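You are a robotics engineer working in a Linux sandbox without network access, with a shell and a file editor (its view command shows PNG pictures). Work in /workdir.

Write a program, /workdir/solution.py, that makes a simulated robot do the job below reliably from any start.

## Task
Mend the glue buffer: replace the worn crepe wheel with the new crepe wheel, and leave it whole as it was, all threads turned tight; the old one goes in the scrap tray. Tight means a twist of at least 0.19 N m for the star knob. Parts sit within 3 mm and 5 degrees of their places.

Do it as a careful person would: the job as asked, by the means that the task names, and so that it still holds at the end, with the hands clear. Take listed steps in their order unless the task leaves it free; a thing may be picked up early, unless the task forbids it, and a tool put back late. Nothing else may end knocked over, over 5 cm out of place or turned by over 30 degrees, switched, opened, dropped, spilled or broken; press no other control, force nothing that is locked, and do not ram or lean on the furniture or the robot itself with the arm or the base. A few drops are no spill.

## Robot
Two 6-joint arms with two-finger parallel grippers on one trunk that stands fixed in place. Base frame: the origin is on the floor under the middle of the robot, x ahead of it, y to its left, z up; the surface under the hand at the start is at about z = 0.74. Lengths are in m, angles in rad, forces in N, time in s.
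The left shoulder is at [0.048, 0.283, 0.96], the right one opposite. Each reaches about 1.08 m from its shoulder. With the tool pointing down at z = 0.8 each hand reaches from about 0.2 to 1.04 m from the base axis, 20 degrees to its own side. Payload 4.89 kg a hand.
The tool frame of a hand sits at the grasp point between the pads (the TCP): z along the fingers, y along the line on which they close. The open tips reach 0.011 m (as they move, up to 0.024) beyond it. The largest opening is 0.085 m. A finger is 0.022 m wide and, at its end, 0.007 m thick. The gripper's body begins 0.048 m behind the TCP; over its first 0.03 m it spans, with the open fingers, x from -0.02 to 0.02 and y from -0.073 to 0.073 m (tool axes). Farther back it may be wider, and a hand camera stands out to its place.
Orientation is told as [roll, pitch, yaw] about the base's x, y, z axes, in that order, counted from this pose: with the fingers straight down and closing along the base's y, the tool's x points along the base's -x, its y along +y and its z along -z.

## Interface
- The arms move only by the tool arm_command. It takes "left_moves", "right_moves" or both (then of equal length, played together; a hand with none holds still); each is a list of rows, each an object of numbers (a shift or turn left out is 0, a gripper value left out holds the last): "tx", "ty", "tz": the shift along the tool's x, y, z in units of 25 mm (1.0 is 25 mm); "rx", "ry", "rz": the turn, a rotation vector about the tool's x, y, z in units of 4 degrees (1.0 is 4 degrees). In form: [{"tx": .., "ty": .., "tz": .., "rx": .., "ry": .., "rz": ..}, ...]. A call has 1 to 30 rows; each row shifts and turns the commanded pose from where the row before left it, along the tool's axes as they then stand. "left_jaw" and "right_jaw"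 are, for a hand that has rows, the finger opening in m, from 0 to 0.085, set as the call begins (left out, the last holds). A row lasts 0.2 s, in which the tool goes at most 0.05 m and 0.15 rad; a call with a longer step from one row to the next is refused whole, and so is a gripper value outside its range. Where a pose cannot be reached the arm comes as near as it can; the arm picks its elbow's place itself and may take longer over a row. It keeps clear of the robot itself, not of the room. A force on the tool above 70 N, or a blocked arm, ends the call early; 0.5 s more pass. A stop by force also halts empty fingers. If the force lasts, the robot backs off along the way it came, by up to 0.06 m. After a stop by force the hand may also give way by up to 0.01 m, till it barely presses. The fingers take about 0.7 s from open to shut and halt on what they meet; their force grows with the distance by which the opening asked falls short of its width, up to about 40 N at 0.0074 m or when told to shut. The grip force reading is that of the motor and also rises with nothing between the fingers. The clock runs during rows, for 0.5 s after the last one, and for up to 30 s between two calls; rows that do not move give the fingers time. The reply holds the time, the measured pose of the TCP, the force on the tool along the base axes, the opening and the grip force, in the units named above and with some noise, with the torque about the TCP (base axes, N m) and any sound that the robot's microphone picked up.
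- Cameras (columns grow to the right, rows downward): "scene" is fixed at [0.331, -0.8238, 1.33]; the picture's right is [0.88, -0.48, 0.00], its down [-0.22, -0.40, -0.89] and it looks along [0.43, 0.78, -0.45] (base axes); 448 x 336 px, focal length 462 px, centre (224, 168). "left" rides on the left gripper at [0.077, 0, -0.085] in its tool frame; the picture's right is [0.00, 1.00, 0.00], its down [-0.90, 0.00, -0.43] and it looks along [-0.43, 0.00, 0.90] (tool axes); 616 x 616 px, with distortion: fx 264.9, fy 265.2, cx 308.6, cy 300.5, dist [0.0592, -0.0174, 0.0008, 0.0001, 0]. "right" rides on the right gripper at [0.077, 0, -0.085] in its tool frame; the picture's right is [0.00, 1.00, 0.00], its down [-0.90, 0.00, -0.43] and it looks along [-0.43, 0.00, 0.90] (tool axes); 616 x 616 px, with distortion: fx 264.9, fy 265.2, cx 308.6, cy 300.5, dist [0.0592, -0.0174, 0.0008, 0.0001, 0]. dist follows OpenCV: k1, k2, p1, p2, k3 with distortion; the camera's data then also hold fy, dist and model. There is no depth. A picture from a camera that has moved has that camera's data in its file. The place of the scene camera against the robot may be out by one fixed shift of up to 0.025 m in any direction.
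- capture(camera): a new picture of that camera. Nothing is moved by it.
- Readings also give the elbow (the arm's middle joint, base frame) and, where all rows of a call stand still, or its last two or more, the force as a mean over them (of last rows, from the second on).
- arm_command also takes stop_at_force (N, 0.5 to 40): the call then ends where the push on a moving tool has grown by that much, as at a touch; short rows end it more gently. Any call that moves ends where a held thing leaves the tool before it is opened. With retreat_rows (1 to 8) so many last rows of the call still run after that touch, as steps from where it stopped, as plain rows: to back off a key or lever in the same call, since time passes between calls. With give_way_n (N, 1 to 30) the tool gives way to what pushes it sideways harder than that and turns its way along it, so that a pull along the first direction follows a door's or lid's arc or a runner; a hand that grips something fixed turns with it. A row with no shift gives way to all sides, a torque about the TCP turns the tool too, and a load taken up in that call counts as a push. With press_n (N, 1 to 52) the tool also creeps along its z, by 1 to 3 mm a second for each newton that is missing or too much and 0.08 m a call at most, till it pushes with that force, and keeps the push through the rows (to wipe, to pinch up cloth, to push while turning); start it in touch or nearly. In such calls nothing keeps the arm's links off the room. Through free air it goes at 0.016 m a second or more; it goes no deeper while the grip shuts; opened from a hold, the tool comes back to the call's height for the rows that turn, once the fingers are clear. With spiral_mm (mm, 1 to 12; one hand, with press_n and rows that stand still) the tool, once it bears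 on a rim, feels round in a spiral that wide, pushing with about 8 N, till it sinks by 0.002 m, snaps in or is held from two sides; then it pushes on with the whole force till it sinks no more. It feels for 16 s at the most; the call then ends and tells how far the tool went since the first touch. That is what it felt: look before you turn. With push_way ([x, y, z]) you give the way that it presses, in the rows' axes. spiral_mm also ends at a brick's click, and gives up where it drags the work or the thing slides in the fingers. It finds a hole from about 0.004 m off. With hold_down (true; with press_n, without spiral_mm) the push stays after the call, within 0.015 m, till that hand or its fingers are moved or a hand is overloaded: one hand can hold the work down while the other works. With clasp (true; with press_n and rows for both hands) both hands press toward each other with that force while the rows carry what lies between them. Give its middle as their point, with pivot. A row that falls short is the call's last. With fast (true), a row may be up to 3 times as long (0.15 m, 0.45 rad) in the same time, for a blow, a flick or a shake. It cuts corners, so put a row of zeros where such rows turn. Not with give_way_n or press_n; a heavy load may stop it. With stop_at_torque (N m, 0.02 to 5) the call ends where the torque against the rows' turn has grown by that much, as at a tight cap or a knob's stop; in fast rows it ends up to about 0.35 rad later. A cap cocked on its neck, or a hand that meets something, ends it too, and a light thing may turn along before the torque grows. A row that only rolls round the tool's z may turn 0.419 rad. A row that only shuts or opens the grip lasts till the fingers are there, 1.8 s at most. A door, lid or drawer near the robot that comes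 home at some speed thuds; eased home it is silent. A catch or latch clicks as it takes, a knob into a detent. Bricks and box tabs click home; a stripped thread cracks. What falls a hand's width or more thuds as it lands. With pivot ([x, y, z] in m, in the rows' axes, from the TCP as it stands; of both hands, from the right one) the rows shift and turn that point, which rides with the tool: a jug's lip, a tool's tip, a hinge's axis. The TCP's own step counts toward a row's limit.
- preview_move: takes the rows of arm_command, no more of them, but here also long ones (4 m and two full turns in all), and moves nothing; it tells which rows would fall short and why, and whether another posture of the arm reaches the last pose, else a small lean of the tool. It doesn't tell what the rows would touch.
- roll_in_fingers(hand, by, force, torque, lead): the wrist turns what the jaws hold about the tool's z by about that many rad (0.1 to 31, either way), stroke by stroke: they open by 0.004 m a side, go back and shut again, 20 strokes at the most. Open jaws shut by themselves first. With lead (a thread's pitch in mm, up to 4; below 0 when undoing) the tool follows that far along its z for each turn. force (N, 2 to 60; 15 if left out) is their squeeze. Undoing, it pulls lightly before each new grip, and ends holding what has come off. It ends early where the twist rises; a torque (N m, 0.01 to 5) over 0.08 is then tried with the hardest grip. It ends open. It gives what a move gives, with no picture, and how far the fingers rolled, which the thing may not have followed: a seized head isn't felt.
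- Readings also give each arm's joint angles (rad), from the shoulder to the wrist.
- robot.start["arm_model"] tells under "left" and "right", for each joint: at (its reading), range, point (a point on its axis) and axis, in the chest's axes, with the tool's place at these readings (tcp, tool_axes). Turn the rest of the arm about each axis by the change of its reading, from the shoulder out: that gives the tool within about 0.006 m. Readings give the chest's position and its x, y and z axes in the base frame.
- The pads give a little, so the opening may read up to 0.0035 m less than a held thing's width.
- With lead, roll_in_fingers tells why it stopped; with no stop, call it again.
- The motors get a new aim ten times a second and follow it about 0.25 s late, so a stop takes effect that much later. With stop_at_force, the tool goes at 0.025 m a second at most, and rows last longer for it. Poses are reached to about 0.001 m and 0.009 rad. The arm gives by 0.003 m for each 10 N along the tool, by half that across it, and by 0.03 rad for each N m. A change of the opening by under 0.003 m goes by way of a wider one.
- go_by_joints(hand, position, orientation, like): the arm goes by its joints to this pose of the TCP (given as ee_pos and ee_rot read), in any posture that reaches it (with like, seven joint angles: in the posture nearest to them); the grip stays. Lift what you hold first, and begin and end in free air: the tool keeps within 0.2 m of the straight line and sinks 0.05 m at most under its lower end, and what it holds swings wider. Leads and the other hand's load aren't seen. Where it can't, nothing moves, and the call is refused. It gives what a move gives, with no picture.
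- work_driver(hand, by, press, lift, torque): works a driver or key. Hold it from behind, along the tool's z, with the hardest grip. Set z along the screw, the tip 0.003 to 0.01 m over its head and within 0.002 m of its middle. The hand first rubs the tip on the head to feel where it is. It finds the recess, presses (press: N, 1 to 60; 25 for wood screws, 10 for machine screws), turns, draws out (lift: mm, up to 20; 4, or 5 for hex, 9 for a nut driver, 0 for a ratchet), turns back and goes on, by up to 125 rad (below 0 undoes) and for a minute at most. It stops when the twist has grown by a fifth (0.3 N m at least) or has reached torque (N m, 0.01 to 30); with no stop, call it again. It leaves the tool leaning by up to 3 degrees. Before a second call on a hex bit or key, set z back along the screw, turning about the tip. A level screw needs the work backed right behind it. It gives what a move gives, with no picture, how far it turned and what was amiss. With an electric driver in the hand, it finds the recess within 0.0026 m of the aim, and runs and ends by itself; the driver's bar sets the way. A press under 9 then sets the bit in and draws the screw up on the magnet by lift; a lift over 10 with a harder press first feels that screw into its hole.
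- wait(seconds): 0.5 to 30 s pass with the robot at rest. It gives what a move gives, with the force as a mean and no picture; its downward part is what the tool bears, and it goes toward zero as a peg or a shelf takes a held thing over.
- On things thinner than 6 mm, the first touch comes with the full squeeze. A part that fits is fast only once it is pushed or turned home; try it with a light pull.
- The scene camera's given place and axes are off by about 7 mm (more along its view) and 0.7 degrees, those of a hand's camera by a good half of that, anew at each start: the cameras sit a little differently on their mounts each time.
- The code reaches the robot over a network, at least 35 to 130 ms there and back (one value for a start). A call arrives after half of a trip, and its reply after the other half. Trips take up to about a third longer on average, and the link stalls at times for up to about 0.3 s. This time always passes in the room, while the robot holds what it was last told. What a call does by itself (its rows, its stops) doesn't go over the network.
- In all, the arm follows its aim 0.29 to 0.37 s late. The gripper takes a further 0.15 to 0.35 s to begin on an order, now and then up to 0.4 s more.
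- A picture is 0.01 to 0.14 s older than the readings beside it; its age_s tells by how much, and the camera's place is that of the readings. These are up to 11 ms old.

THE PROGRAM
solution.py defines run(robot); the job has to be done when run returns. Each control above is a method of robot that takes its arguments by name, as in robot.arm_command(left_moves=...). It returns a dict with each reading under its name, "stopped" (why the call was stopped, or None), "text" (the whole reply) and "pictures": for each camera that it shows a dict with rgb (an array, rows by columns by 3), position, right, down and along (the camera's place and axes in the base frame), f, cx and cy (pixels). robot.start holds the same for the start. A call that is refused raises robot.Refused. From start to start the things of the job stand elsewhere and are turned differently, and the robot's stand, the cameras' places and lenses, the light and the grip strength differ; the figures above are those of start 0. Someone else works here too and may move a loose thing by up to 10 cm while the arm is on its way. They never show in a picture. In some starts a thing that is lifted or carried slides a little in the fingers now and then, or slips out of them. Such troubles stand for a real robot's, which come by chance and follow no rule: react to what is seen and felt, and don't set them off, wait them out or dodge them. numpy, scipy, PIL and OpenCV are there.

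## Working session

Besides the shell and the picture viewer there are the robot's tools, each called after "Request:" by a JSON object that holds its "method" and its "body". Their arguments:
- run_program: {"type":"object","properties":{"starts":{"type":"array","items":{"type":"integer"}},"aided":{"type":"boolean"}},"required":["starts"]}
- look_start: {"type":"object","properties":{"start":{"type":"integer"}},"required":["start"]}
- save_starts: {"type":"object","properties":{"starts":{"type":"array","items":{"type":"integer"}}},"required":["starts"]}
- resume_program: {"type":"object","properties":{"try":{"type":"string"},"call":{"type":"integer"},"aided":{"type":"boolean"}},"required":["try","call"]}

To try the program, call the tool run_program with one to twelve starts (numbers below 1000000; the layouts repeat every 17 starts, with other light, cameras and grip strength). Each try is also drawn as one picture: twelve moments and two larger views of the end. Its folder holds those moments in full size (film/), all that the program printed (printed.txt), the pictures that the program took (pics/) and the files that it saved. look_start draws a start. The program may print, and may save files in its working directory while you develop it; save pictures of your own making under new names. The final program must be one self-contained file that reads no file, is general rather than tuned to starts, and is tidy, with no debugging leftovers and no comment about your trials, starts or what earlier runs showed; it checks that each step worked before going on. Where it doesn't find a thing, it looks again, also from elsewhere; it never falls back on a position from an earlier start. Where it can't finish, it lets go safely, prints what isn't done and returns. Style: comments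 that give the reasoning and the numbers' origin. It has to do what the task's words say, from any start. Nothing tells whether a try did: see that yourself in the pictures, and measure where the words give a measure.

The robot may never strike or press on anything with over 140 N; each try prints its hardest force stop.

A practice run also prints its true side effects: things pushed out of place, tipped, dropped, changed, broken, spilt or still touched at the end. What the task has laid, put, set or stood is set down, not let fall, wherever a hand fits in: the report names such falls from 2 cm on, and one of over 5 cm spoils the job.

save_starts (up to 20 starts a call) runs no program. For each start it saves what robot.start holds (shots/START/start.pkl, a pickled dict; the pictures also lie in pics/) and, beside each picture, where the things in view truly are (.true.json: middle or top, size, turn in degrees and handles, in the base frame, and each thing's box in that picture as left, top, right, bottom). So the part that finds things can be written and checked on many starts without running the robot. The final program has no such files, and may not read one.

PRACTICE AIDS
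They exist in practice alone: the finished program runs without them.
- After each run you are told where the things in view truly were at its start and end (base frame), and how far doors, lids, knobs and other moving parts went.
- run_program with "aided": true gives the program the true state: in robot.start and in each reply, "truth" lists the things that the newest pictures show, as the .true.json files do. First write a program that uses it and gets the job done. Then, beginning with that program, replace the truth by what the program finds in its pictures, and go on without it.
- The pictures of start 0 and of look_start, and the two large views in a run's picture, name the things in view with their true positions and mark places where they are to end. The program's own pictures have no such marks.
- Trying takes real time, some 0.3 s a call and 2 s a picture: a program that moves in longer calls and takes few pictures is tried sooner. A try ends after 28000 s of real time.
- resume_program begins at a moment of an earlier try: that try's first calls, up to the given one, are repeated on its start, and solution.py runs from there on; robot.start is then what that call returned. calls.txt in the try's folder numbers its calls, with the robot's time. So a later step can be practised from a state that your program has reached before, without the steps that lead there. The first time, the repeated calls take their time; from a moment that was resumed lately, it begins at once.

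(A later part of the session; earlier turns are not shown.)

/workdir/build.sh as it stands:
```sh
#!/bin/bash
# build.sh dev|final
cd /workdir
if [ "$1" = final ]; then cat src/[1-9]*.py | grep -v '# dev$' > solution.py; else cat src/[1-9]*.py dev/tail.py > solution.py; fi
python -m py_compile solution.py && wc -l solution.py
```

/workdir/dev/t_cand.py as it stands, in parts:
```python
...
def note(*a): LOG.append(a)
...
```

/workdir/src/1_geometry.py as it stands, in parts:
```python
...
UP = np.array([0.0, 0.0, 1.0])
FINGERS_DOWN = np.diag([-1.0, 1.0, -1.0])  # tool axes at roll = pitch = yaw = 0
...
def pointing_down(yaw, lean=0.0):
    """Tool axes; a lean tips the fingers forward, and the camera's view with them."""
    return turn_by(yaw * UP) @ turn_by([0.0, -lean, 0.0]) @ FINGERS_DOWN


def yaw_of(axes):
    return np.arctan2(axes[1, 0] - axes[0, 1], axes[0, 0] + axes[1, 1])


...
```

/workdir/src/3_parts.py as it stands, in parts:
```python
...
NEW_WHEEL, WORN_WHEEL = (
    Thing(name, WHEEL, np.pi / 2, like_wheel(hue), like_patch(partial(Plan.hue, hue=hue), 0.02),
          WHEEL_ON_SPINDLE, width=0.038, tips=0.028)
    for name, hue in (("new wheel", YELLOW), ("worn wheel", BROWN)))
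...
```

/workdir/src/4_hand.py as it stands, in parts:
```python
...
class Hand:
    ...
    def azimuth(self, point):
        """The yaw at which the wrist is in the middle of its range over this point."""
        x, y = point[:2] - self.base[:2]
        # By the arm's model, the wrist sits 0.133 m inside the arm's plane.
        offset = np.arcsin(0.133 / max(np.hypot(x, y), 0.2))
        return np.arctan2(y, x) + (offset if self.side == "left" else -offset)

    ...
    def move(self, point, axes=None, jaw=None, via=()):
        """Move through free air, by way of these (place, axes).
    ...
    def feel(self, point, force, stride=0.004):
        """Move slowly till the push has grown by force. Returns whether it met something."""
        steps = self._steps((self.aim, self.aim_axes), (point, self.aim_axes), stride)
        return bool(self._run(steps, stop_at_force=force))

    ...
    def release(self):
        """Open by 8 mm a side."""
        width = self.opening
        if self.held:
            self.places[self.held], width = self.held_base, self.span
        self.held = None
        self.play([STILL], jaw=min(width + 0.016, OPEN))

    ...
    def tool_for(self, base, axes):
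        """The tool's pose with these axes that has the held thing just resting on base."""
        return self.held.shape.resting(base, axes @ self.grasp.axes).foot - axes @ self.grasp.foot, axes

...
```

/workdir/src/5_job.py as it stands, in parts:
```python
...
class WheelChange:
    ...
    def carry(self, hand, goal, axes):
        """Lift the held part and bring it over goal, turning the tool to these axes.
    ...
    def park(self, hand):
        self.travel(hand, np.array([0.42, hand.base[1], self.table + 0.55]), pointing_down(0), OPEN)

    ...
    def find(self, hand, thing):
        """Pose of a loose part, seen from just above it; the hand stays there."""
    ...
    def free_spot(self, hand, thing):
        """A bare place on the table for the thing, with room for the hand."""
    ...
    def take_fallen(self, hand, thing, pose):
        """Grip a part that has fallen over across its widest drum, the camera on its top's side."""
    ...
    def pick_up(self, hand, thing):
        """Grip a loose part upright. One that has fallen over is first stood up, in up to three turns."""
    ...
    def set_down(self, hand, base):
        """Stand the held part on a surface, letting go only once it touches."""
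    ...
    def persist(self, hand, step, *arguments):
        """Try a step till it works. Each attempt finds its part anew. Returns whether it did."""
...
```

```bash
cd /workdir && cat dev/exp_mishap.py; cat dev/lg.sh; ls; dev/lg.sh 021_start18 'LET GO new' new 700 | grep -v '    fit' | grep -v candidate | cut -c1-220 | head -120
```

```text
# ======== practice only: let a part go over the buffer, to exercise the recovery ========
_carry = WheelChange.carry; _PLAN = {}
def _carry2(self, hand, goal, axes):
    if not _PLAN:
        rng = _PLAN['rng'] = np.random.default_rng(int(1e5 * abs(self.spindle[0] + self.spindle[1] * 7)) + SEED)
        _PLAN['todo'] = [CROSSINGS[k] for k in rng.choice(len(CROSSINGS), DROPS, replace=False)]
    rng, here = _PLAN['rng'], hand.held_base
    out = apart(here, self.spindle) < 0.02
    key = (hand.held, out)
    if key in _PLAN['todo'] and apart(goal, here) > 0.1 and (out or apart(goal, self.spindle) < 0.02):
        _PLAN['todo'].remove(key); thing = hand.held
        way = at_height((goal if out else here) - self.spindle, 0); way /= np.linalg.norm(way)
        r = rng.uniform(0.02, 0.07) if thing is STAR_KNOB else rng.uniform(.07, .09) if thing is STEEL_FLANGE else rng.uniform(.07, .10)
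        _carry(self, hand, self.spindle + r * way, hand.aim_axes)
        self.places[thing] = hand.held_base; hand.held = None
        hand.play([((0.03 if out else -0.01) * way @ hand.aim_axes, np.zeros(3))] * 2 + [STILL] * 4, jaw=hand.span + 0.01)
        note('LET GO', thing.name, 'out' if out else 'in', r)
        raise Trouble(f'(practice) the {thing.name} was let go')
    return _carry(self, hand, goal, axes)
WheelChange.carry = _carry2
CROSSINGS = [(STAR_KNOB, True), (STEEL_FLANGE, True), (WORN_WHEEL, True), (NEW_WHEEL, False), (STAR_KNOB, False)][1:]
SEED, DROPS = 2, 3
#!/bin/bash
# lg.sh run from-pattern part-key n
awk "/$2/{f=1} f" runs/$1/log.txt | grep -v 'candidate' | python3 -c "
import sys,re
for l in sys.stdin:
    l=l.rstrip()
    if 'capture' in l: l=l.split('|')[0]+' '.join(p for p in l.split('|')[1:] if p.strip().startswith('$3'))
    l=l.replace('the force on the tool changed by as much as was asked; the commanded pose now lies on the row\'s line, as far along as the tool got','TOUCH')
    print(l[:210])
" | head -${4:-60}
__pycache__
a.png
b.png
build.sh
dev
m_hand0.png
m_hand1.png
m_hand2.png
m_scene.png
mont.py
pics
runs
shots
solution.py
src
start0
tools_truth.py
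LET GO new wheel in 0.085
TROUBLE (practice) the new wheel was let go
  #172 t352.9 r n1 {'jaw': 0.064} [0.654 -0.166 0.978] e [-0.4 -1.   0.5] [-0.002 0.004 -0.098] F [-0.04  0.15  0.32] T -0.010 w 64.100
  #173 t354.2 r n3  [0.654 -0.166 0.978] e [-0.5 -1.   0.5] [-0.002 0.004 -0.098] F [0.11 0.21 0.3 ] T 0.000 w 64.100
  #174 t357.2 r n12 {'jaw': 0.085} [0.661 -0.236 0.955] e [-0.3 -0.2 -1.1] [0.000 0.002 -1.431] F [ 0.24 -0.22 -0.05] T -0.020 w 84.600
  #175 capture  new [0.61, -0.178, 0.845] y77.0 t180 
  #176 t360.8 r n14 {'jaw': 0.085} [0.655 -0.187 0.955] e [ 0.  -0.3 -1.2] [-0.002 0.000 0.165] F [ 0.18 -0.08 -0.29] T 0.020 w 84.600
  #177 capture  new [0.61, -0.178, 0.845] y77.0 t180 
    fallen new wheel [ 0.6102 -0.1785  0.8649] 179.792 1.000
  #178 t374.2 r n8 {'jaw': 0.085} [0.610 -0.179 0.955] e [ 0.1  0.  -0.2] [-0.003 -0.002 0.975] F [-0.15 -0.03  0.08] T 0.000 w 84.600
  #179 t376.8 r n5 {'force': 8} [0.610 -0.179 0.908] e [ 0.1 -0.1  0.3] [-0.003 -0.002 0.975] F [ 0.4 -0.2  0. ] T -0.010 w 84.600
  #180 t378.0 r n3 {'jaw': 0.085} [0.610 -0.179 0.904] e [ 0.  -0.1 -0.8] [-0.003 -0.002 0.975] F [-0.19 -0.22 -0.08] T -0.010 w 84.600
  #181 capture  new [0.61, -0.178, 0.845] y77.0 t180 
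  #182 t380.1 r n4  [0.611 -0.178 0.955] e [ 0.7  0.3 -0.5] [-0.003 -0.002 0.975] F [-0.28  0.06  0.02] T 0.030 w 84.600
  #183 t382.5 r n9 {'jaw': 0.085} [0.439 -0.260 1.068] e [-0.6  0.2 -2.1] [0.000 -0.002 0.005] F [-0.61 -0.29  0.1 ] T 0.050 w 84.600
  #184 capture  new [0.61, -0.178, 0.845] y77.0 t180 
free spot [ 0.4399 -0.2781  0.7401] 0.090
  #185 t386.7 r n17 {'jaw': 0.085} [0.608 -0.210 0.955] e [ 0.2 -0.  -0.4] [-0.003 -0.503 1.503] F [ 0.36  0.24 -0.17] T 0.010 w 84.600
  #186 t389.3 r n5 {'force': 8} [0.608 -0.210 0.909] e [0.4 0.1 1.2] [-0.005 -0.503 1.503] F [-0.3  0.6  0.2] T -0.010 w 84.600
  #187 t390.6 r n3 {'jaw': 0.085} [0.608 -0.210 0.905] e [ 0.1 -0.1  0.1] [-0.003 -0.503 1.501] F [ 0.16 -0.19 -0.28] T -0.010 w 84.600
  #188 t393.8 r n13 {'force': 8} [0.608 -0.209 0.855] e [-0.1  0.8  0.3] [-0.003 -0.503 1.501] F [0.2 0.8 0.2] T 0.010 w 84.600
  #189 t396.1 r n8 {'force': 8} [0.609 -0.180 0.855] e [-0.6  0.3  0.2] [-0.003 -0.503 1.501] F [ 0.2 -0.2 -0.1] T 0.000 w 84.600
  #190 t398.0 r n1 {'jaw': 0} [0.610 -0.180 0.856] e [-0.5  0.2  0.6] [-0.003 -0.503 1.501] F [ 0.16 -0.26  0.26] T 0.020 w 83.100
  #191 t404.1 r n24  [0.444 -0.275 0.834] e [1.  0.3 1.7] [0.005 -0.003 0.806] F [-0.05 -0.2  -0.12] T -0.020 w 0.000 the held thing left the tool; the commanded pose is now the measured one
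  #192 t405.8 r n1 {'jaw': 0.085} [0.444 -0.275 0.834] e [0. 0. 0.] [0.005 -0.003 0.806] F [-0.04 -0.16 -0.1 ] T 0.030 w 85.200
TROUBLE the new wheel slipped out of the fingers
  #193 t406.7 r n1 {'jaw': 0.085} [0.444 -0.275 0.834] e [0. 0. 0.] [0.005 -0.003 0.806] F [-0.13 -0.01  0.09] T 0.000 w 85.200
  #194 t408.6 r n6  [0.443 -0.276 0.955] e [-0.4 -1.2 -0. ] [0.005 -0.003 0.806] F [-0.47 -0.33  0.09] T 0.010 w 85.200
  #195 t413.2 r n20 {'jaw': 0.085} [0.440 -0.328 0.957] e [-0.4  0.3  1.1] [0.004 0.001 -1.573] F [ 0.2  -0.17 -0.01] T 0.000 w 85.200
  #196 capture  new [0.479, -0.238, 0.782] y-43.0 t90 
  #197 t416.8 r n14 {'jaw': 0.085} [0.440 -0.278 0.955] e [-0.9  0.3 -0.8] [0.004 0.003 0.023] F [-0.11 -0.01  0.13] T 0.000 w 85.200
  #198 capture  new [0.479, -0.238, 0.782] y-43.0 t90 
    fallen new wheel [ 0.4926 -0.2236  0.7829] 90.445 0.853
  #199 t430.0 r n11 {'jaw': 0.085} [0.480 -0.237 0.955] e [ 0.6  1.1 -0.4] [-0.001 0.000 1.162] F [ 0.11 -0.01  0.27] T 0.020 w 85.200
  #200 t434.2 r n9 {'force': 8} [0.479 -0.238 0.867] e [ 0.4  0.4 -1.3] [-0.001 0.000 1.162] F [ 0.1 -0.8 -0.7] T -0.010 w 85.200
  #201 t435.4 r n3 {'jaw': 0.085} [0.479 -0.238 0.863] e [ 0.3  0.3 -1.4] [-0.001 0.000 1.162] F [ 0.   -0.06 -0.07] T -0.020 w 85.200
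  #202 capture  new [0.479, -0.238, 0.782] y-43.0 t90 
  #203 t437.8 r n5  [0.480 -0.239 0.956] e [ 0.5 -0.6  0.5] [-0.001 0.000 1.162] F [-0.41 -0.02  0.17] T 0.020 w 85.200
  #204 t440.6 r n11 {'jaw': 0.085} [0.440 -0.260 1.071] e [0.1 0.6 1.4] [0.004 0.002 0.000] F [-0.35 -0.24  0.24] T 0.000 w 85.200
  #205 capture  new [0.479, -0.238, 0.782] y-43.0 t90 
free spot [ 0.3739 -0.2961  0.7401] 0.090
  #206 t443.0 r n8 {'jaw': 0.085} [0.485 -0.233 0.954] e [ 1.3  0.1 -1.5] [-0.005 0.004 0.824] F [ 0.67  0.03 -0.27] T -0.010 w 85.200
  #207 t447.1 r n9 {'force': 8} [0.483 -0.233 0.869] e [-0.4 -0.1 -0.1] [-0.005 0.004 0.824] F [ 0.8 -0.6 -0.1] T 0.010 w 85.200
  #208 t448.4 r n3 {'jaw': 0.085} [0.484 -0.233 0.865] e [ 0.8  0.1 -0.3] [-0.005 0.004 0.824] F [-0.09 -0.04 -0.2 ] T 0.030 w 85.200
  #209 t451.7 r n13 {'force': 8} [0.484 -0.233 0.816] e [0.8 0.5 0.6] [-0.005 0.004 0.824] F [0.5 0.3 0.3] T 0.010 w 85.200
  #210 t453.9 r n8 {'force': 8} [0.484 -0.233 0.787] e [ 0.2 -0.   1.4] [-0.005 0.004 0.824] F [-0.1 -0.3  0.9] T 0.000 w 85.200
  #211 t455.9 r n1 {'jaw': 0} [0.484 -0.233 0.787] e [-0.  -0.1  1.5] [-0.005 0.004 0.824] F [-0.02 -0.01  0.1 ] T -0.010 w 82.200
  #212 t459.6 r n17  [0.386 -0.296 0.843] e [7.6 5.6 0.7] [0.005 -0.004 -0.702] F [-0.5  0.6 -1. ] T -0.010 w 0.100 the held thing left the tool; the commanded pose is now the measured one
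  #213 t461.5 r n1 {'jaw': 0.085} [0.386 -0.296 0.843] e [-0.3 -0.6 -0.1] [0.005 -0.004 -0.702] F [-0.11  0.16 -0.04] T 0.010 w 85.300
TROUBLE the new wheel slipped out of the fingers
  #214 t462.3 r n1 {'jaw': 0.085} [0.386 -0.296 0.843] e [-0.3 -0.6 -0.1] [0.005 -0.004 -0.702] F [-0.05  0.02 -0.18] T -0.010 w 85.300
  #215 t464.0 r n5  [0.386 -0.296 0.955] e [ 0.2 -0.8  0.2] [0.005 -0.004 -0.702] F [-0.63  0.11  0.68] T -0.020 w 85.300
  #216 t466.5 r n9 {'jaw': 0.085} [0.379 -0.342 0.955] e [-0.3 -1.  -1.2] [0.004 -0.002 -1.616] F [-0.11 -0.3   0.3 ] T 0.010 w 85.300
  #217 capture  new [0.49, -0.282, 0.76] y-143.0 t0 
  #218 t470.0 r n14 {'jaw': 0.085} [0.381 -0.291 0.957] e [-0.1  0.3  0.7] [-0.004 0.000 -0.017] F [ 0.1   0.08 -0.19] T 0.010 w 85.300
  #219 capture  new [0.49, -0.282, 0.76] y-143.0 t0 
  #220 t473.5 r n8 {'jaw': 0.085} [0.490 -0.280 0.955] e [-0.1  2.1 -0.3] [0.007 0.000 0.797] F [0.3  0.31 0.2 ] T -0.010 w 85.300
  #221 t479.5 r n14 {'force': 8} [0.490 -0.281 0.824] e [-0.1  1.8  0.4] [0.007 0.002 0.796] F [ 0.   0.6 -0.5] T 0.010 w 85.300
  #222 t480.8 r n3 {'jaw': 0.085} [0.490 -0.281 0.821] e [-0.2  1.8  0.9] [-0.002 0.000 0.796] F [-0.02  0.04  0.22] T 0.020 w 85.300
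  #223 capture  new [0.49, -0.282, 0.76] y-143.0 t0 
  #224 t482.4 r n3 {'jaw': 0.058} [0.490 -0.281 0.811] e [-0.2  1.3  0.7] [-0.002 0.000 0.796] F [0.08 0.07 0.27] T 0.010 w 58.300
  #225 t484.1 r n5 {'force': 8} [0.490 -0.282 0.791] e [0.1 0.  0.2] [-0.002 0.000 0.796] F [ 0.2  0.3 -0.1] T 0.000 w 58.300
  #226 t486.2 r n1 {'jaw': 0} [0.490 -0.282 0.791] e [0.1 0.  0.3] [-0.002 0.000 0.796] F [-0.23 -0.08  0.3 ] T 0.030 w 37.400
  #227 t488.1 r n6  [0.488 -0.283 0.847] e [-2.5 -0.8  0.5] [-0.002 0.000 0.796] F [-0.4  -0.18 -1.07] T -0.020 w 37.400
  #228 capture  new [0.488, -0.283, 0.816] y-143.0 t0 
in hand new wheel [[-0.2254  0.0158  0.116 ] [ 0.0075 -0.171  -0.3982] [ 0.488  -0.2827  0.7956]]
  #229 t493.2 r n20  [0.649 -0.101 0.977] e [-1.  -0.9 -0.3] [0.000 0.005 0.154] F [ 0.65  0.45 -1.13] T -0.010 w 37.400
  #230 t494.5 r n3  [0.649 -0.101 0.967] e [-1.  -0.7 -0.5] [-0.002 0.005 0.154] F [ 0.31  0.21 -1.66] T -0.010 w 37.400
  #231 t498.3 r n27 {'force': 5} [0.652 -0.100 0.927] e [ 2.3  0.8 39. ] [0.000 -0.002 0.155] F [ 3.4  1.  -2.3] T 0.060 w 37.400 TOUCH
pushed new wheel 5 35.285
  #232 t501.8 r n14 {'force': 15} [0.650 -0.100 0.892] e [0.5 0.7 4.3] [-0.002 0.000 0.155] F [-2.1 -1.2  6.8] T 0.030 w 37.400
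pushed new wheel 15 0.284
  #233 t503.9 r n1 {'jaw': 0.054} [0.650 -0.100 0.892] e [0.5 0.7 4.2] [-0.002 -0.002 0.155] F [ 0.14 -0.46 -0.03] T 0.020 w 54.500
  #234 t505.4 r n4  [0.649 -0.100 0.955] e [-0.4  0.1  0.2] [0.000 0.004 0.149] F [-0.32  0.02  0.62] T -0.010 w 54.500
  #235 t508.7 r n13 {'jaw': 0.085} [0.664 -0.148 0.958] e [0.6 0.3 1.5] [0.000 0.005 -1.300] F [0.33 0.1  0.1 ] T 0.020 w 85.100
  #236 capture  new [0.65, -0.1, 0.86] y180.0 t0 
  #237 t512.2 r n14 {'jaw': 0.085} [0.650 -0.100 0.958] e [0.4 0.1 1.5] [0.000 0.004 0.295] F [-0.1  -0.05  0.24] T 0.040 w 85.100
  #238 capture  new [0.65, -0.1, 0.86] y180.0 t0 
on spindle new wheel [[-0.4658  0.0871 -0.3441] -0.601 0.000]
  #239 t515.9 r n12 {'jaw': 0.085} [0.464 -0.082 0.958] e [-0.2  0.3  2.2] [0.005 0.000 -1.059] F [-0.53  0.3   0.03] T -0.010 w 85.100
  #240 capture  new [0.65, -0.1, 0.86] y180.0 t0 
  #241 t519.4 r n14 {'jaw': 0.085} [0.441 -0.039 0.958] e [ 1.2 -0.7  2.2] [0.002 -0.002 0.543] F [-0.11 -0.13  0.23] T -0.020 w 85.100
  #242 capture  new [0.65, -0.1, 0.86] y180.0 t0 
  #243 t522.7 r n7 {'jaw': 0.085} [0.438 -0.039 0.795] e [-1.4 -0.8  2.5] [0.002 -0.003 0.543] F [ 0.49  0.13 -0.25] T 0.030 w 85.100
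  #244 capture  new [0.65, -0.1, 0.86] y180.0 t0 
  #245 t524.3 r n3 {'jaw': 0.068} [0.438 -0.038 0.784] e [-0.9 -0.2  2.2] [0.002 -0.003 0.543] F [ 0.35  0.21 -0.03] T -0.010 w 68.600
  #246 t526.0 r n5 {'force': 8} [0.440 -0.038 0.764] e [0.7 0.3 0.2] [0.002 -0.002 0.543] F [ 0.5  0.2 -0.3] T 0.030 w 68.600
  #247 t528.1 r n1 {'jaw': 0} [0.440 -0.038 0.764] e [1.  0.  0.4] [0.002 -0.003 0.543] F [-0.05 -0.02  0.35] T -0.010 w 47.600
  #248 t530.0 r n6  [0.442 -0.036 0.819] e [ 1.6  2.4 -0.7] [0.002 -0.003 0.543] F [-0.38 -0.31 -1.11] T -0.040 w 47.600
  #249 capture  new [0.65, -0.1, 0.86] y180.0 t0 
in hand flange [[-0.2575 -0.0662  0.0848] [ 0.0033 -0.0824 -0.0087] [ 0.4414 -0.036   0.7944]]
  #250 t534.2 r n17  [0.651 -0.100 0.952] e [0.5 0.1 2. ] [0.002 0.000 0.304] F [ 0.38 -0.14 -1.38] T 0.000 w 47.600
  #251 t535.5 r n3  [0.650 -0.099 0.942] e [-0.3  0.9  2. ] [0.002 -0.002 0.293] F [-0.26  0.17 -1.6 ] T 0.020 w 47.600
  #252 t539.1 r n15 {'force': 5} [0.651 -0.100 0.904] e [ 0.8 -0.2  5.2] [0.002 -0.002 0.293] F [-0.6  0.7  0.4] T 0.030 w 47.600 TOUCH
pushed flange 5 -0.184
  #253 t540.4 r n1 {'jaw': 0.064} [0.651 -0.100 0.904] e [ 0.8 -0.2  0. ] [0.002 -0.002 0.293] F [ 0.12 -0.08 -0.07] T 0.020 w 63.900
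  #254 t541.9 r n4  [0.650 -0.099 0.955] e [-0.3  0.5  0.3] [0.002 -0.002 0.293] F [-0.23 -0.34  0.39] T -0.020 w 63.900
  #255 t545.4 r n14 {'jaw': 0.085} [0.664 -0.148 0.957] e [1.  0.8 0.8] [0.003 0.000 -1.304] F [-0.04 -0.01  0.03] T 0.000 w 84.700
  #256 capture  new [0.65, -0.1, 0.86] y180.0 t0 
  #257 t548.9 r n14 {'jaw': 0.085} [0.651 -0.100 0.957] e [1.2 0.1 0.6] [0.002 -0.002 0.297] F [-0.14  0.09  0.29] T 0.010 w 84.700
  #258 capture  new [0.65, -0.1, 0.86] y180.0 t0 
on spindle flange [[0.7145 0.0337 0.2653] 0.952 0.000]
  #259 t552.5 r n14 {'jaw': 0.085} [0.453 -0.207 0.956] e [-0.2 -0.3 -0. ] [0.002 0.002 -1.288] F [-0.45 -0.31  0.04] T 0.010 w 84.700
  #260 capture  new [0.65, -0.1, 0.86] y180.0 t0 
  #261 t556.1 r n14 {'jaw': 0.085} [0.441 -0.158 0.957] e [0.8 0.1 0.7] [0.002 0.002 0.310] F [0.25 0.05 0.2 ] T -0.020 w 84.700
  #262 capture  new [0.65, -0.1, 0.86] y180.0 t0 
  #263 t558.8 r n6 {'jaw': 0.085} [0.440 -0.160 0.805] e [-0.8 -0.8  1.1] [0.002 0.002 0.310] F [ 0.54  0.2  -0.53] T -0.020 w 84.700
  #264 capture  new [0.65, -0.1, 0.86] y180.0 t0 
  #265 t560.4 r n3 {'jaw': 0.057} [0.441 -0.160 0.795] e [ 0.5 -1.1  1.2] [0.002 0.002 0.310] F [-0.13  0.29  0.  ] T 0.010 w 56.800
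  #266 t562.5 r n7 {'force': 8} [0.441 -0.159 0.770] e [ 0.2  0.5 -0.1] [0.000 0.002 0.310] F [-0.4  0.8 -0.8] T -0.030 w 56.800
  #267 t564.6 r n1 {'jaw': 0} [0.441 -0.159 0.770] e [ 0.2  0.5 -0. ] [0.002 0.002 0.310] F [-0.03  0.01  0.23] T 0.030 w 34.800
  #268 t566.5 r n6  [0.441 -0.157 0.826] e [-0.1  1.4  0.3] [0.002 0.002 0.310] F [-0.25 -0.27 -0.08] T -0.010 w 34.800
  #269 capture  new [0.65, -0.1, 0.86] y180.0 t0 
in hand star knob [[0.1924 0.0225 0.0827] [-0.5523  0.5754  0.1957] [ 0.44   -0.1574  0.7953]]
  #270 t570.4 r n15  [0.584 -0.118 0.957] e [-1.  -0.6  0. ] [0.002 0.002 0.310] F [ 0.57  0.51 -0.26] T 0.000 w 34.800
  #271 t572.3 r n6 {'jaw': 0.047} [0.604 -0.113 0.956] e [-0.2 -0.6 -0.2] [0.002 0.002 0.310] F [0.18 0.2  0.02] T -0.020 w 47.100
LET GO star knob in 0.068
TROUBLE (practice) the star knob was let go
  #272 t573.6 r n1 {'jaw': 0.063} [0.604 -0.113 0.956] e [-0.2 -0.6 -0.2] [0.002 0.002 0.310] F [-0.12  0.12  0.19] T 0.030 w 63.400
  #273 t574.9 r n3  [0.604 -0.113 0.956] e [-0.2 -0.6 -0.2] [0.002 0.002 0.310] F [ 0.22 -0.07 -0.03] T 0.000 w 63.400
```

```bash
cd /workdir && cat dev/tail.py; ls dev
```

```text
# ======== development harness (not part of the final program) ========
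import pickle, traceback
np.set_printoptions(precision=4, suppress=True, linewidth=220, legacy='1.25')
_LOG = open('log.txt', 'w'); _REC = []; _STATE = {'n': 0, 'truth': None}
def _fmt(a):
    if isinstance(a, (float, np.floating)): return f'{a:.3f}'
    if isinstance(a, (list, tuple)): return '[' + ' '.join(_fmt(x) for x in a) + ']'
    return str(a)
def note(*a):
    _LOG.write(' '.join(_fmt(x) for x in a) + '\n'); _LOG.flush()
def note_call(h, n, opt):
    r = h.reply; s = h.side
    ex = {k: v for k, v in r.items() if not k.startswith(('left', 'right', 'chest')) and k not in ('text', 'stopped', 'clock', 'truth', 'pictures', 'stops so far')}
    note(f"  #{_STATE['n']} t{r['clock']} {s[0]} n{n}", {k.split('_')[-1]: round(v, 3) for k, v in opt.items()} or '', r[s + '_ee_pos'], 'e', np.round((h.tcp - h.aim) * 1000, 1), r[s + '_ee_rot'], 'F', np.array(r.get(s + '_mean force', r[s + '_force'])), 'T', r[s + '_torque'][2], 'w', round(h.opening * 1000, 1), (r['stopped'] or '').split('): ')[-1][:150], {k[:40]: v for k, v in ex.items() if not k.startswith('stopped')} or '')
class _Robot:
    def __init__(s, r): s.r = r; s.start = r.start; s.Refused = r.Refused; s.last = r.start
    def __getattr__(s, name):
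        def call(**k):
            rep = getattr(s.r, name)(**k); _STATE['n'] += 1
            if name == 'capture':
                T = [t for t in rep.get('truth', []) if ('centre' in t or 'top' in t) and not t['name'].startswith(('felt', 'leaf'))]
                note(f"  #{_STATE['n']} capture", *[f"| {t['name'].split()[0]} {t.get('centre', t.get('top'))} y{t['yaw']} t{t.get('tilt', '')}" for t in T])
                _REC.append(dict(n=_STATE['n'], side=k['camera'], pic={a: b for a, b in rep['pictures'][k['camera']].items() if a != 'rgb'}, truth=T,
                                 reply={a: b for a, b in s.last.items() if a not in ('pictures', 'truth')}, where=[f.name for f in traceback.extract_stack()[-8:-1]], **_info(k['camera'])))
            else: s.last = rep
            return rep
        return call
_JOB = []
def _info(side):
    j = _JOB[0]; h = getattr(j, side, j.right)
    return dict(mount=h.camera.mount.copy(), white=h.camera.white, cplace=h.camera.place, caxes=h.camera.axes, held=h.held and h.held.name, grasp=h.grasp and (h.grasp.foot.copy(), h.grasp.axes.copy()), spindle=j.spindle, table=j.table)
_init = WheelChange.__init__
def _init2(s, robot): _init(s, robot); _JOB.append(s)
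WheelChange.__init__ = _init2
_run = run
def run(robot):
    try: _run(_Robot(robot))
    except Exception:
        note(traceback.format_exc()); print(traceback.format_exc()[-600:])
    pickle.dump(_REC, open('rec.pkl', 'wb'))
cal.pkl
collect1.py
ed.py
env.py
exp_drop.py
exp_mishap.py
exp_shots.py
explore1.py
explore2.py
explore3.py
explore4.py
explore5.py
explore6.py
explore7.py
explore8.py
final_v1.py.txt
geo.py
lg.sh
lib.py
mount0.npy
restore.py
show1.py
show2.py
src_v2
stat1.py
t_cal.py
t_cand.py
t_cand2.py
t_cand3.py
t_diff.py
t_fl.py
t_given.py
t_hand.py
t_house.py
t_light.py
t_light2.py
t_loc.py
t_loc2.py
t_odd.py
t_outline.py
t_search.py
t_shape.py
t_shape2.py
t_show.py
t_star.py
t_star2.py
t_surv.py
t_var.py
tail.py
vis.py
```

```bash
cd /workdir && ls runs | tail -14; sed -n '186,194p;208,214p' runs/021_start18/calls.txt | cut -c1-260; cat runs/021_start18/printed.txt; dev/lg.sh 021_start24 'LET GO' new 700 | grep -v '    fit' | grep -B14 -A8 'slipped' | cut -c1-200 | head -80
```

```text
020_start31
020_start32
021_start17
021_start18
021_start19
021_start20
021_start21
021_start22
021_start23
021_start24
021_start25
021_start26
021_start28
021_start32
186 389.3 s arm_command
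187 390.6 s arm_command
188 393.8 s arm_command
189 396.1 s arm_command
190 398.0 s arm_command
191 404.1 s arm_command
192 405.8 s arm_command
193 406.7 s arm_command
194 408.6 s arm_command
208 448.4 s arm_command
209 451.7 s arm_command
210 453.9 s arm_command
211 455.9 s arm_command
212 459.6 s arm_command
213 461.5 s arm_command
214 462.3 s arm_command
Attempt 1: (practice) the flange was let go.
Attempt 1: (practice) the new wheel was let go.
Attempt 2: the new wheel slipped out of the fingers.
Attempt 3: the new wheel slipped out of the fingers.
Attempt 1: (practice) the star knob was let go.
The wheel is changed.
  #157 t342.6 r n3 {'jaw': 0.085} [0.708 0.017 0.908] e [1.1 0.7 1.6] [-0.003 0.004 -0.885] F [-0.06 -0.13 -0.16] T -0.010 w 85.400
  #158 capture
  #159 t344.6 r n4  [0.707 0.018 0.956] e [-0.4  2.1 -0.2] [-0.002 0.002 -0.885] F [-0.45 -0.07  0.17] T 0.010 w 85.400
  #160 t347.1 r n9 {'jaw': 0.085} [0.541 0.109 1.070] e [ 0.7 -1.2 -0.3] [0.001 -0.002 -0.002] F [-0.48  0.16  0.45] T -0.060 w 85.400
  #161 capture
free spot [0.5399 0.1099 0.7407] 0.118
  #162 t350.3 r n11 {'jaw': 0.085} [0.681 0.034 0.954] e [ 0.4 -0.8 -1.5] [0.003 -0.503 -0.629] F [0.26 0.08 0.2 ] T -0.010 w 85.400
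  #163 t353.0 r n5 {'force': 8} [0.682 0.034 0.909] e [ 0.5 -0.7  0.1] [0.003 -0.503 -0.629] F [-0.3  0.9  0.5] T -0.010 w 85.400
  #164 t354.4 r n3 {'jaw': 0.085} [0.682 0.034 0.905] e [ 0.5 -0.8 -0. ] [0.003 -0.503 -0.629] F [ 0.02 -0.16 -0.28] T 0.010 w 85.400
  #165 t357.8 r n13 {'force': 8} [0.681 0.034 0.855] e [ 0.1 -0.6 -0.4] [0.003 -0.503 -0.629] F [-0.1  0.9 -0.7] T -0.010 w 85.400
  #166 t360.2 r n8 {'force': 8} [0.706 0.017 0.856] e [ 0.6 -0.7  0.5] [0.003 -0.503 -0.629] F [-0.6 -0.5  0.4] T -0.020 w 85.400
  #167 t362.3 r n1 {'jaw': 0} [0.706 0.017 0.856] e [ 0.4 -0.4  0.8] [0.007 -0.503 -0.628] F [-0.19 -0.05  1.54] T 0.010 w 83.500
  #168 t364.6 r n30  [0.632 0.059 0.959] e [ 72.2 -41.7 127.7] [0.000 -0.506 -0.621] F [ 0.4 -0.6  0.6] T 0.000 w 0.000 the held thing left the tool; the commanded pose is now the measured one {'heard
  #169 t366.6 r n1 {'jaw': 0.085} [0.633 0.059 0.958] e [ 0.5 -0.4 -0.2] [0.000 -0.506 -0.621] F [-0.02 -0.06  0.1 ] T 0.020 w 85.000
TROUBLE the worn wheel slipped out of the fingers
  #170 t367.6 r n1 {'jaw': 0.085} [0.633 0.059 0.958] e [ 0.5 -0.4 -0.2] [0.000 -0.506 -0.621] F [0.16 0.18 0.06] T -0.020 w 85.000
  #171 t368.9 r n3  [0.633 0.059 0.958] e [ 0.5 -0.4 -0.2] [0.000 -0.506 -0.621] F [ 0.15 -0.11 -0.15] T 0.040 w 85.000
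  #172 t371.9 r n11 {'jaw': 0.085} [0.542 0.109 1.070] e [ 2.3 -0.7 -1. ] [0.003 0.002 0.000] F [-0.53 -0.17  0.27] T 0.030 w 85.000
  #173 capture
free spot [0.5399 0.1099 0.7407] 0.118
  #174 t374.9 r n10 {'jaw': 0.085} [0.658 0.015 0.956] e [ 0.9  0.1 -0.4] [-0.002 -0.003 -1.084] F [ 0.46  0.14 -0.31] T -0.010 w 85.000
  #175 capture
  #176 t378.7 r n14 {'jaw': 0.085} [0.633 0.059 0.957] e [0.1 0.3 0.3] [0.000 0.000 0.517] F [ 0.06  0.07 -0.13] T 0.020 w 85.000
```

```bash
cd /workdir && cat > solution.py <<'EOF'
import numpy as np
def run(robot):
    def show(r, tag):
        print(tag, r['clock'], r['right_ee_pos'], r['right_gripper_width'], r['right_grasp_force'], r.get('right_mean force', r['right_force']), r['stopped'])
    show(robot.start, 'start')
    def cap():
        r = robot.capture(camera='right')
        print('   ', [(t['name'], t.get('centre'), t.get('tilt'), t.get('yaw')) for t in r.get('truth', []) if t['name'].startswith('new')])
    cap()
    for k in range(6):
        r = robot.arm_command(right_moves=[{'tz': -0.2}, {}, {}]); show(r, 'up')
        cap()
    robot.capture(camera='scene')
EOF
```

```text
(no output)
```

Request:
{"method": "resume_program", "body": {"try": "021_start18", "call": 211, "aided": true}}

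```text
start 18: the program ran to its end; ended at 462 s after 14 calls; force stops 0; side effects: none; picture: runs/022_start18/film.png
truly, at the start (base frame, m): new crepe wheel middle [0.666, -0.344, 0.76], turned 88.0 degrees; steel flange middle [0.65, -0.1, 0.886], turned -90.0 degrees; star knob middle [0.65, -0.1, 0.904], turned -90.0 degrees; worn crepe wheel middle [0.65, -0.1, 0.86], turned -90.0 degrees; scrap tray top [0.63, 0.201, 0.744], turned -53.0 degrees; scrap tray middle [0.63, 0.201, 0.757], turned -53.0 degrees
truly, at the end (base frame, m): new crepe wheel middle [0.443, -0.274, 0.76], turned 59.0 degrees; steel flange middle [0.522, -0.07, 0.746], turned -80.0 degrees; star knob middle [0.44, -0.159, 0.752], turned -4.0 degrees; worn crepe wheel middle [0.446, 0.09, 0.76], turned -61.0 degrees; scrap tray top [0.63, 0.201, 0.744], turned -53.0 degrees; felt wheel middle [0.68, -0.47, 0.76], turned -80.0 degrees; leaflet middle [0.89, -0.383, 0.873], turned -90.0 degrees
start 454.3 [0.483, -0.2329, 0.7938] 0.0002 33.6 [-0.07, -0.29, -0.08] None
    [('new crepe wheel', [0.443, -0.274, 0.76], 180, 59.0)]
up 455.7 [0.483, -0.2327, 0.7989] 0.0002 33.4 [-0.2, 0.03, 0.16] None
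    [('new crepe wheel', [0.443, -0.274, 0.76], 180, 59.0)]
up 457.0 [0.4837, -0.2321, 0.8037] 0.0002 33.5 [-0.31, -0.09, 0.2] None
    [('new crepe wheel', [0.443, -0.274, 0.76], 180, 59.0)]
up 458.3 [0.4834, -0.2322, 0.8086] 0.0002 33.3 [-0.35, -0.02, 0.2] None
    [('new crepe wheel', [0.443, -0.274, 0.76], 180, 59.0)]
up 459.7 [0.4838, -0.2324, 0.8134] 0.0002 33.4 [-0.09, 0.11, 0.17] None
    [('new crepe wheel', [0.443, -0.274, 0.76], 180, 59.0)]
up 461.0 [0.4839, -0.2327, 0.8191] 0.0002 33.8 [-0.28, 0.09, 0.18] None
    [('new crepe wheel', [0.443, -0.274, 0.76], 180, 59.0)]
up 462.3 [0.4838, -0.2326, 0.8242] 0.0002 33.0 [0.0, 0.12, 0.19] None
    [('new crepe wheel', [0.443, -0.274, 0.76], 180, 59.0)]
```

```bash
cd /workdir && cat > solution.py <<'EOF'
import numpy as np
def run(robot):
    def show(r, tag):
        print(tag, r['clock'], r['right_ee_pos'], r['right_gripper_width'], r['right_grasp_force'], r.get('right_mean force', r['right_force']), r['stopped'])
    show(robot.start, 'start')
    def cap():
        r = robot.capture(camera='right')
        print('   ', [(t['name'], t.get('centre'), t.get('tilt'), t.get('yaw')) for t in r.get('truth', []) if t['name'].startswith('new')])
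    cap()
    for k in range(4):
        r = robot.arm_command(right_moves=[{'tz': -0.4*np.cos(.5), 'tx': 0.4*np.sin(.5)*-1}, {}, {}]); show(r, 'up')
        cap()
    for k in range(3):
        r = robot.arm_command(right_moves=[{'ty': 1.5}]*2+[{'ty': -1.5}]*2); show(r, 'side')
        cap()
    for k in range(3):
        r = robot.wait(seconds=5); show(r, 'wait')
    cap()
    robot.capture(camera='scene')
EOF
```

```text
(no output)
```

Request:
{"method": "resume_program", "body": {"try": "021_start18", "call": 190, "aided": true}}

```text
start 18: the program ran to its end; ended at 424 s after 20 calls; force stops 0; side effects: buffer new is still touched; picture: runs/023_start18/film.png
truly, at the start (base frame, m): new crepe wheel middle [0.666, -0.344, 0.76], turned 88.0 degrees; steel flange middle [0.65, -0.1, 0.886], turned -90.0 degrees; star knob middle [0.65, -0.1, 0.904], turned -90.0 degrees; worn crepe wheel middle [0.65, -0.1, 0.86], turned -90.0 degrees; scrap tray top [0.63, 0.201, 0.744], turned -53.0 degrees; scrap tray middle [0.63, 0.201, 0.757], turned -53.0 degrees
truly, at the end (base frame, m): new crepe wheel middle [0.612, -0.172, 0.884], turned 97.0 degrees; steel flange middle [0.522, -0.07, 0.746], turned -80.0 degrees; star knob middle [0.44, -0.159, 0.752], turned -4.0 degrees; worn crepe wheel middle [0.446, 0.09, 0.76], turned -61.0 degrees; scrap tray top [0.63, 0.201, 0.744], turned -53.0 degrees; felt wheel middle [0.68, -0.47, 0.76], turned -80.0 degrees; leaflet middle [0.89, -0.383, 0.873], turned -90.0 degrees; scrap tray middle [0.63, 0.201, 0.757], turned -53.0 degrees
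start 397.4 [0.6106, -0.18, 0.8641] 0.0826 42.0 [0.47, 0.03, 1.89] None
    [('new crepe wheel', [0.611, -0.173, 0.845], 180, 97.0)]
up 398.7 [0.6096, -0.1803, 0.8727] 0.0826 41.7 [-0.26, -0.02, -1.12] None
    [('new crepe wheel', [0.61, -0.173, 0.854], 179, 97.0)]
up 400.1 [0.6095, -0.1804, 0.8827] 0.0826 41.6 [-0.04, 0.07, -1.35] None
    [('new crepe wheel', [0.61, -0.173, 0.864], 180, 97.0)]
up 401.4 [0.61, -0.1795, 0.8926] 0.0826 41.6 [-0.52, -0.08, -1.62] None
    [('new crepe wheel', [0.611, -0.172, 0.874], 179, 97.0)]
up 402.7 [0.6099, -0.1801, 0.9033] 0.0826 41.7 [-0.03, 0.23, -1.32] None
    [('new crepe wheel', [0.61, -0.173, 0.884], 180, 97.0)]
side 404.2 [0.6098, -0.1812, 0.9045] 0.0826 42.2 [-0.7, 0.3, -1.1] None
    [('new crepe wheel', [0.61, -0.174, 0.885], 180, 97.0)]
side 405.8 [0.6096, -0.1793, 0.9053] 0.0826 41.7 [-0.4, -0.2, -0.5] None
    [('new crepe wheel', [0.61, -0.172, 0.886], 180, 97.0)]
side 407.5 [0.6119, -0.1798, 0.9029] 0.0826 41.3 [0.0, -0.1, -2.1] None
    [('new crepe wheel', [0.612, -0.172, 0.884], 180, 97.0)]
wait 413.1 [0.6118, -0.1798, 0.903] 0.0826 42.0 [-0.02, 0.06, -1.44] None
wait 418.6 [0.6118, -0.1797, 0.903] 0.0826 41.6 [0.01, -0.02, -1.55] None
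wait 424.1 [0.6118, -0.1798, 0.903] 0.0826 41.7 [0.04, -0.11, -1.49] None
    [('new crepe wheel', [0.612, -0.172, 0.884], 180, 97.0)]
```

```bash
cd /workdir && cat > dev/exp_edge.py <<'EOF'

# ======== practice only: lay the new wheel on its edge / face, then pick it up again ========
def _work(self):
    hand, thing = self.right, NEW_WHEEL
    self.persist(hand, self.find_spindle)
    def topple(face):
        spot = self.free_spot(hand, thing)
        self.pick_up(hand, thing)
        yaw = hand.azimuth(spot)
        self.carry(hand, spot, pointing_down(yaw))
        hand.move(*hand.tool_for(spot + 0.03 * UP, pointing_down(yaw, 1.3)))
        hand.feel(hand.aim - 0.035 * UP, 3, stride=0.003)
        hand.release(); hand.move(hand.aim - 0.04 * hand.aim_axes[:, 2]); hand.move(hand.aim + 0.08 * UP)
        note('TOPPLED')
        if face:
            pose = self.find(hand, thing)
            self.take_fallen(hand, thing, pose)
            base = hand.held_base
            self.carry(hand, base, hand.aim_axes)
            best = min((pointing_down(yaw_of(hand.aim_axes @ FINGERS_DOWN), l) for l in (0.9, -0.9)), key=lambda a: (a @ hand.grasp.axes)[2, 2])
            hand.move(*hand.tool_for(base + 0.03 * UP, best))
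            hand.feel(hand.aim - 0.035 * UP, 3, stride=0.003)
            hand.release(); hand.move(hand.aim - 0.04 * hand.aim_axes[:, 2]); hand.move(hand.aim + 0.08 * UP)
            note('FACE DOWN')
    def right():
        spot = self.free_spot(hand, thing)
        self.pick_up(hand, thing)
        self.set_down(hand, spot)
        print('righted'); note('RIGHTED')
    for face in (False, True, False):
        print('topple', face)
        self.persist(hand, topple, face)
        print('pick up')
        self.persist(hand, right)
    self.park(hand)
WheelChange.work = _work
EOF
./build.sh dev && cat dev/exp_edge.py >> solution.py && python -m py_compile solution.py
```

```text
1345 solution.py
```

Request:
{"method": "run_program", "body": {"starts": [18,24,20,22], "aided": true}}

```text
start 18: the program ran to its end; ended at 702 s after 394 calls; force stops 0; side effects: none; picture: runs/024_start18/film.png
truly, at the start (base frame, m): new crepe wheel middle [0.666, -0.344, 0.76], turned 88.0 degrees; steel flange middle [0.65, -0.1, 0.886], turned -90.0 degrees; star knob middle [0.65, -0.1, 0.904], turned -90.0 degrees; worn crepe wheel middle [0.65, -0.1, 0.86], turned -90.0 degrees; scrap tray top [0.63, 0.201, 0.744], turned -53.0 degrees; scrap tray middle [0.63, 0.201, 0.757], turned -53.0 degrees
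truly, at the end (base frame, m): new crepe wheel middle [0.511, -0.304, 0.76], turned 99.0 degrees; steel flange middle [0.65, -0.1, 0.886], turned -90.0 degrees; star knob middle [0.65, -0.1, 0.904], turned -90.0 degrees; worn crepe wheel middle [0.65, -0.1, 0.86], turned -90.0 degrees; scrap tray top [0.63, 0.201, 0.744], turned -53.0 degrees
topple False
Attempt 1: the new wheel slipped out of the fingers.
Attempt 2: the right hand does not reach [ 0.41 -0.26  0.82].
Attempt 3: the right hand does not reach [ 0.45 -0.3   0.8 ].
Attempt 4: the right hand does not reach [ 0.39 -0.25  0.82].
Attempt 5: the right hand does not reach [ 0.44 -0.3   0.8 ].
pick up
righted
topple True
Attempt 1: the right hand does not reach [ 0.47 -0.32  0.8 ].
Attempt 2: the right hand does not reach [ 0.41 -0.26  0.82].
Attempt 3: the new wheel slipped out of the fingers.
Attempt 4: the new wheel slipped out of the fingers.
Attempt 5: the right hand does not reach [ 0.32 -0.17  0.82].
pick up
righted
topple False
Attempt 1: the new wheel slipped out of the fingers.
Attempt 2: the right hand does not reach [ 0.39 -0.17  0.8 ].
Attempt 3: the right hand does not reach [ 0.41 -0.27  0.82].
While letting go, the new wheel slipped out of the fingers.
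Attempt 4: the right hand does not reach [ 0.45 -0.3   0.8 ].
Attempt 5: the right hand does not reach [ 0.39 -0.25  0.82].
pick up
righted

start 24: the program ran to its end; ended at 867 s after 436 calls; force stops 0; side effects: none; picture: runs/024_start24/film.png
truly, at the start (base frame, m): new crepe wheel middle [0.738, -0.228, 0.76], turned -85.0 degrees; steel flange middle [0.75, -0.05, 0.886], turned -90.0 degrees; star knob middle [0.75, -0.05, 0.904], turned -90.0 degrees; worn crepe wheel middle [0.75, -0.05, 0.86], turned -90.0 degrees; scrap tray top [0.785, 0.353, 0.744], turned -103.0 degrees
truly, at the end (base frame, m): new crepe wheel middle [0.479, -0.138, 0.76], turned -148.0 degrees; steel flange middle [0.75, -0.05, 0.886], turned -90.0 degrees; star knob middle [0.75, -0.05, 0.904], turned -90.0 degrees; worn crepe wheel middle [0.75, -0.05, 0.86], turned -90.0 degrees; scrap tray top [0.785, 0.353, 0.744], turned -103.0 degrees
topple False
Attempt 1: the fingers missed the new wheel.
Attempt 2: the right hand does not reach [ 0.47 -0.22  0.8 ].
Attempt 3: the right hand does not reach [ 0.42 -0.28  0.82].
While letting go, the new wheel slipped out of the fingers.
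Attempt 4: the right hand was stopped on its way.
Attempt 5: the new wheel slipped out of the fingers.
pick up
righted
topple True
Attempt 1: the right hand does not reach [ 0.49 -0.33  0.82].
Attempt 2: the new wheel slipped out of the fingers.
Attempt 3: the right hand does not reach [ 0.47 -0.19  0.84].
Attempt 4: the right hand does not reach [ 0.46 -0.29  0.8 ].
Attempt 5: the right hand does not reach [ 0.46 -0.17  0.8 ].
pick up
righted
topple False
Attempt 1: the right hand was stopped on its way.
Attempt 2: the right hand was stopped on its way.
While letting go, the new wheel slipped out of the fingers.
Attempt 3: the right hand was stopped on its way.
While letting go, the new wheel slipped out of the fingers.
Attempt 4: the right hand was stopped on its way.
Attempt 5: the right hand does not reach [ 0.48 -0.24  0.8 ].
pick up
righted

start 20: the program ran to its end; ended at 751 s after 412 calls; force stops 0; side effects: none; picture: runs/024_start20/film.png
truly, at the start (base frame, m): new crepe wheel middle [0.811, -0.264, 0.76], turned 118.0 degrees; steel flange middle [0.75, -0.05, 0.886], turned -90.0 degrees; star knob middle [0.75, -0.05, 0.904], turned -90.0 degrees; worn crepe wheel middle [0.75, -0.05, 0.86], turned -90.0 degrees; scrap tray top [0.72, 0.293, 0.744], turned -58.0 degrees
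truly, at the end (base frame, m): new crepe wheel middle [0.527, -0.298, 0.76], turned 163.0 degrees; steel flange middle [0.75, -0.05, 0.886], turned -90.0 degrees; star knob middle [0.75, -0.05, 0.904], turned -90.0 degrees; worn crepe wheel middle [0.75, -0.05, 0.86], turned -90.0 degrees; scrap tray top [0.72, 0.293, 0.744], turned -58.0 degrees
topple False
Attempt 1: the right hand does not reach [ 0.47 -0.22  0.8 ].
Attempt 2: the right hand does not reach [ 0.41 -0.26  0.82].
Attempt 3: the right hand was stopped on its way.
Attempt 4: the right hand does not reach [ 0.48 -0.25  0.8 ].
Attempt 5: the right hand does not reach [ 0.42 -0.17  0.8 ].
pick up
righted
topple True
Attempt 1: the right hand was stopped on its way.
Attempt 2: the right hand was stopped on its way.
Attempt 3: the right hand was stopped on its way.
Attempt 4: the right hand was stopped on its way.
Attempt 5: the right hand was stopped on its way.
pick up
righted
topple False
Attempt 1: the right hand does not reach [ 0.42 -0.19  0.8 ].
Attempt 2: the right hand does not reach [ 0.48 -0.3   0.8 ].
Attempt 3: the right hand does not reach [ 0.44 -0.19  0.8 ].
Attempt 4: the right hand does not reach [ 0.47 -0.3   0.8 ].
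Attempt 5: the right hand does not reach [ 0.45 -0.18  0.8 ].
pick up
righted

start 22: the program ran to its end; ended at 761 s after 422 calls; force stops 0; side effects: none; picture: runs/024_start22/film.png
truly, at the start (base frame, m): new crepe wheel middle [0.677, -0.198, 0.76], turned -59.0 degrees; steel flange middle [0.8, 0.0, 0.886], turned -90.0 degrees; star knob middle [0.8, 0.0, 0.904], turned -90.0 degrees; worn crepe wheel middle [0.8, 0.0, 0.86], turned -90.0 degrees; scrap tray top [0.779, 0.392, 0.744], turned -83.0 degrees; scrap tray middle [0.779, 0.392, 0.757], turned -83.0 degrees
truly, at the end (base frame, m): new crepe wheel middle [0.671, -0.208, 0.76], turned 86.0 degrees; steel flange middle [0.8, 0.0, 0.886], turned -90.0 degrees; star knob middle [0.8, 0.0, 0.904], turned -90.0 degrees; worn crepe wheel middle [0.8, 0.0, 0.86], turned -90.0 degrees; scrap tray top [0.779, 0.392, 0.744], turned -83.0 degrees
topple False
Attempt 1: the right hand does not reach [ 0.48 -0.17  0.8 ].
Attempt 2: the right hand does not reach [ 0.5  -0.28  0.8 ].
Attempt 3: the right hand was stopped on its way.
Attempt 4: the right hand was stopped on its way.
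Attempt 5: the right hand was stopped on its way.
pick up
righted
topple True
Attempt 1: the right hand does not reach [ 0.48 -0.16  0.82].
Attempt 2: the right hand does not reach [ 0.5  -0.27  0.8 ].
Attempt 3: the right hand was stopped on its way.
Attempt 4: the right hand was stopped on its way.
Attempt 5: the right hand was stopped on its way.
pick up
righted
topple False
Attempt 1: the right hand does not reach [ 0.48 -0.16  0.81].
Attempt 2: the right hand does not reach [ 0.5  -0.27  0.8 ].
Attempt 3: the right hand was stopped on its way.
Attempt 4: the right hand was stopped on its way.
Attempt 5: the right hand was stopped on its way.
pick up
righted
```

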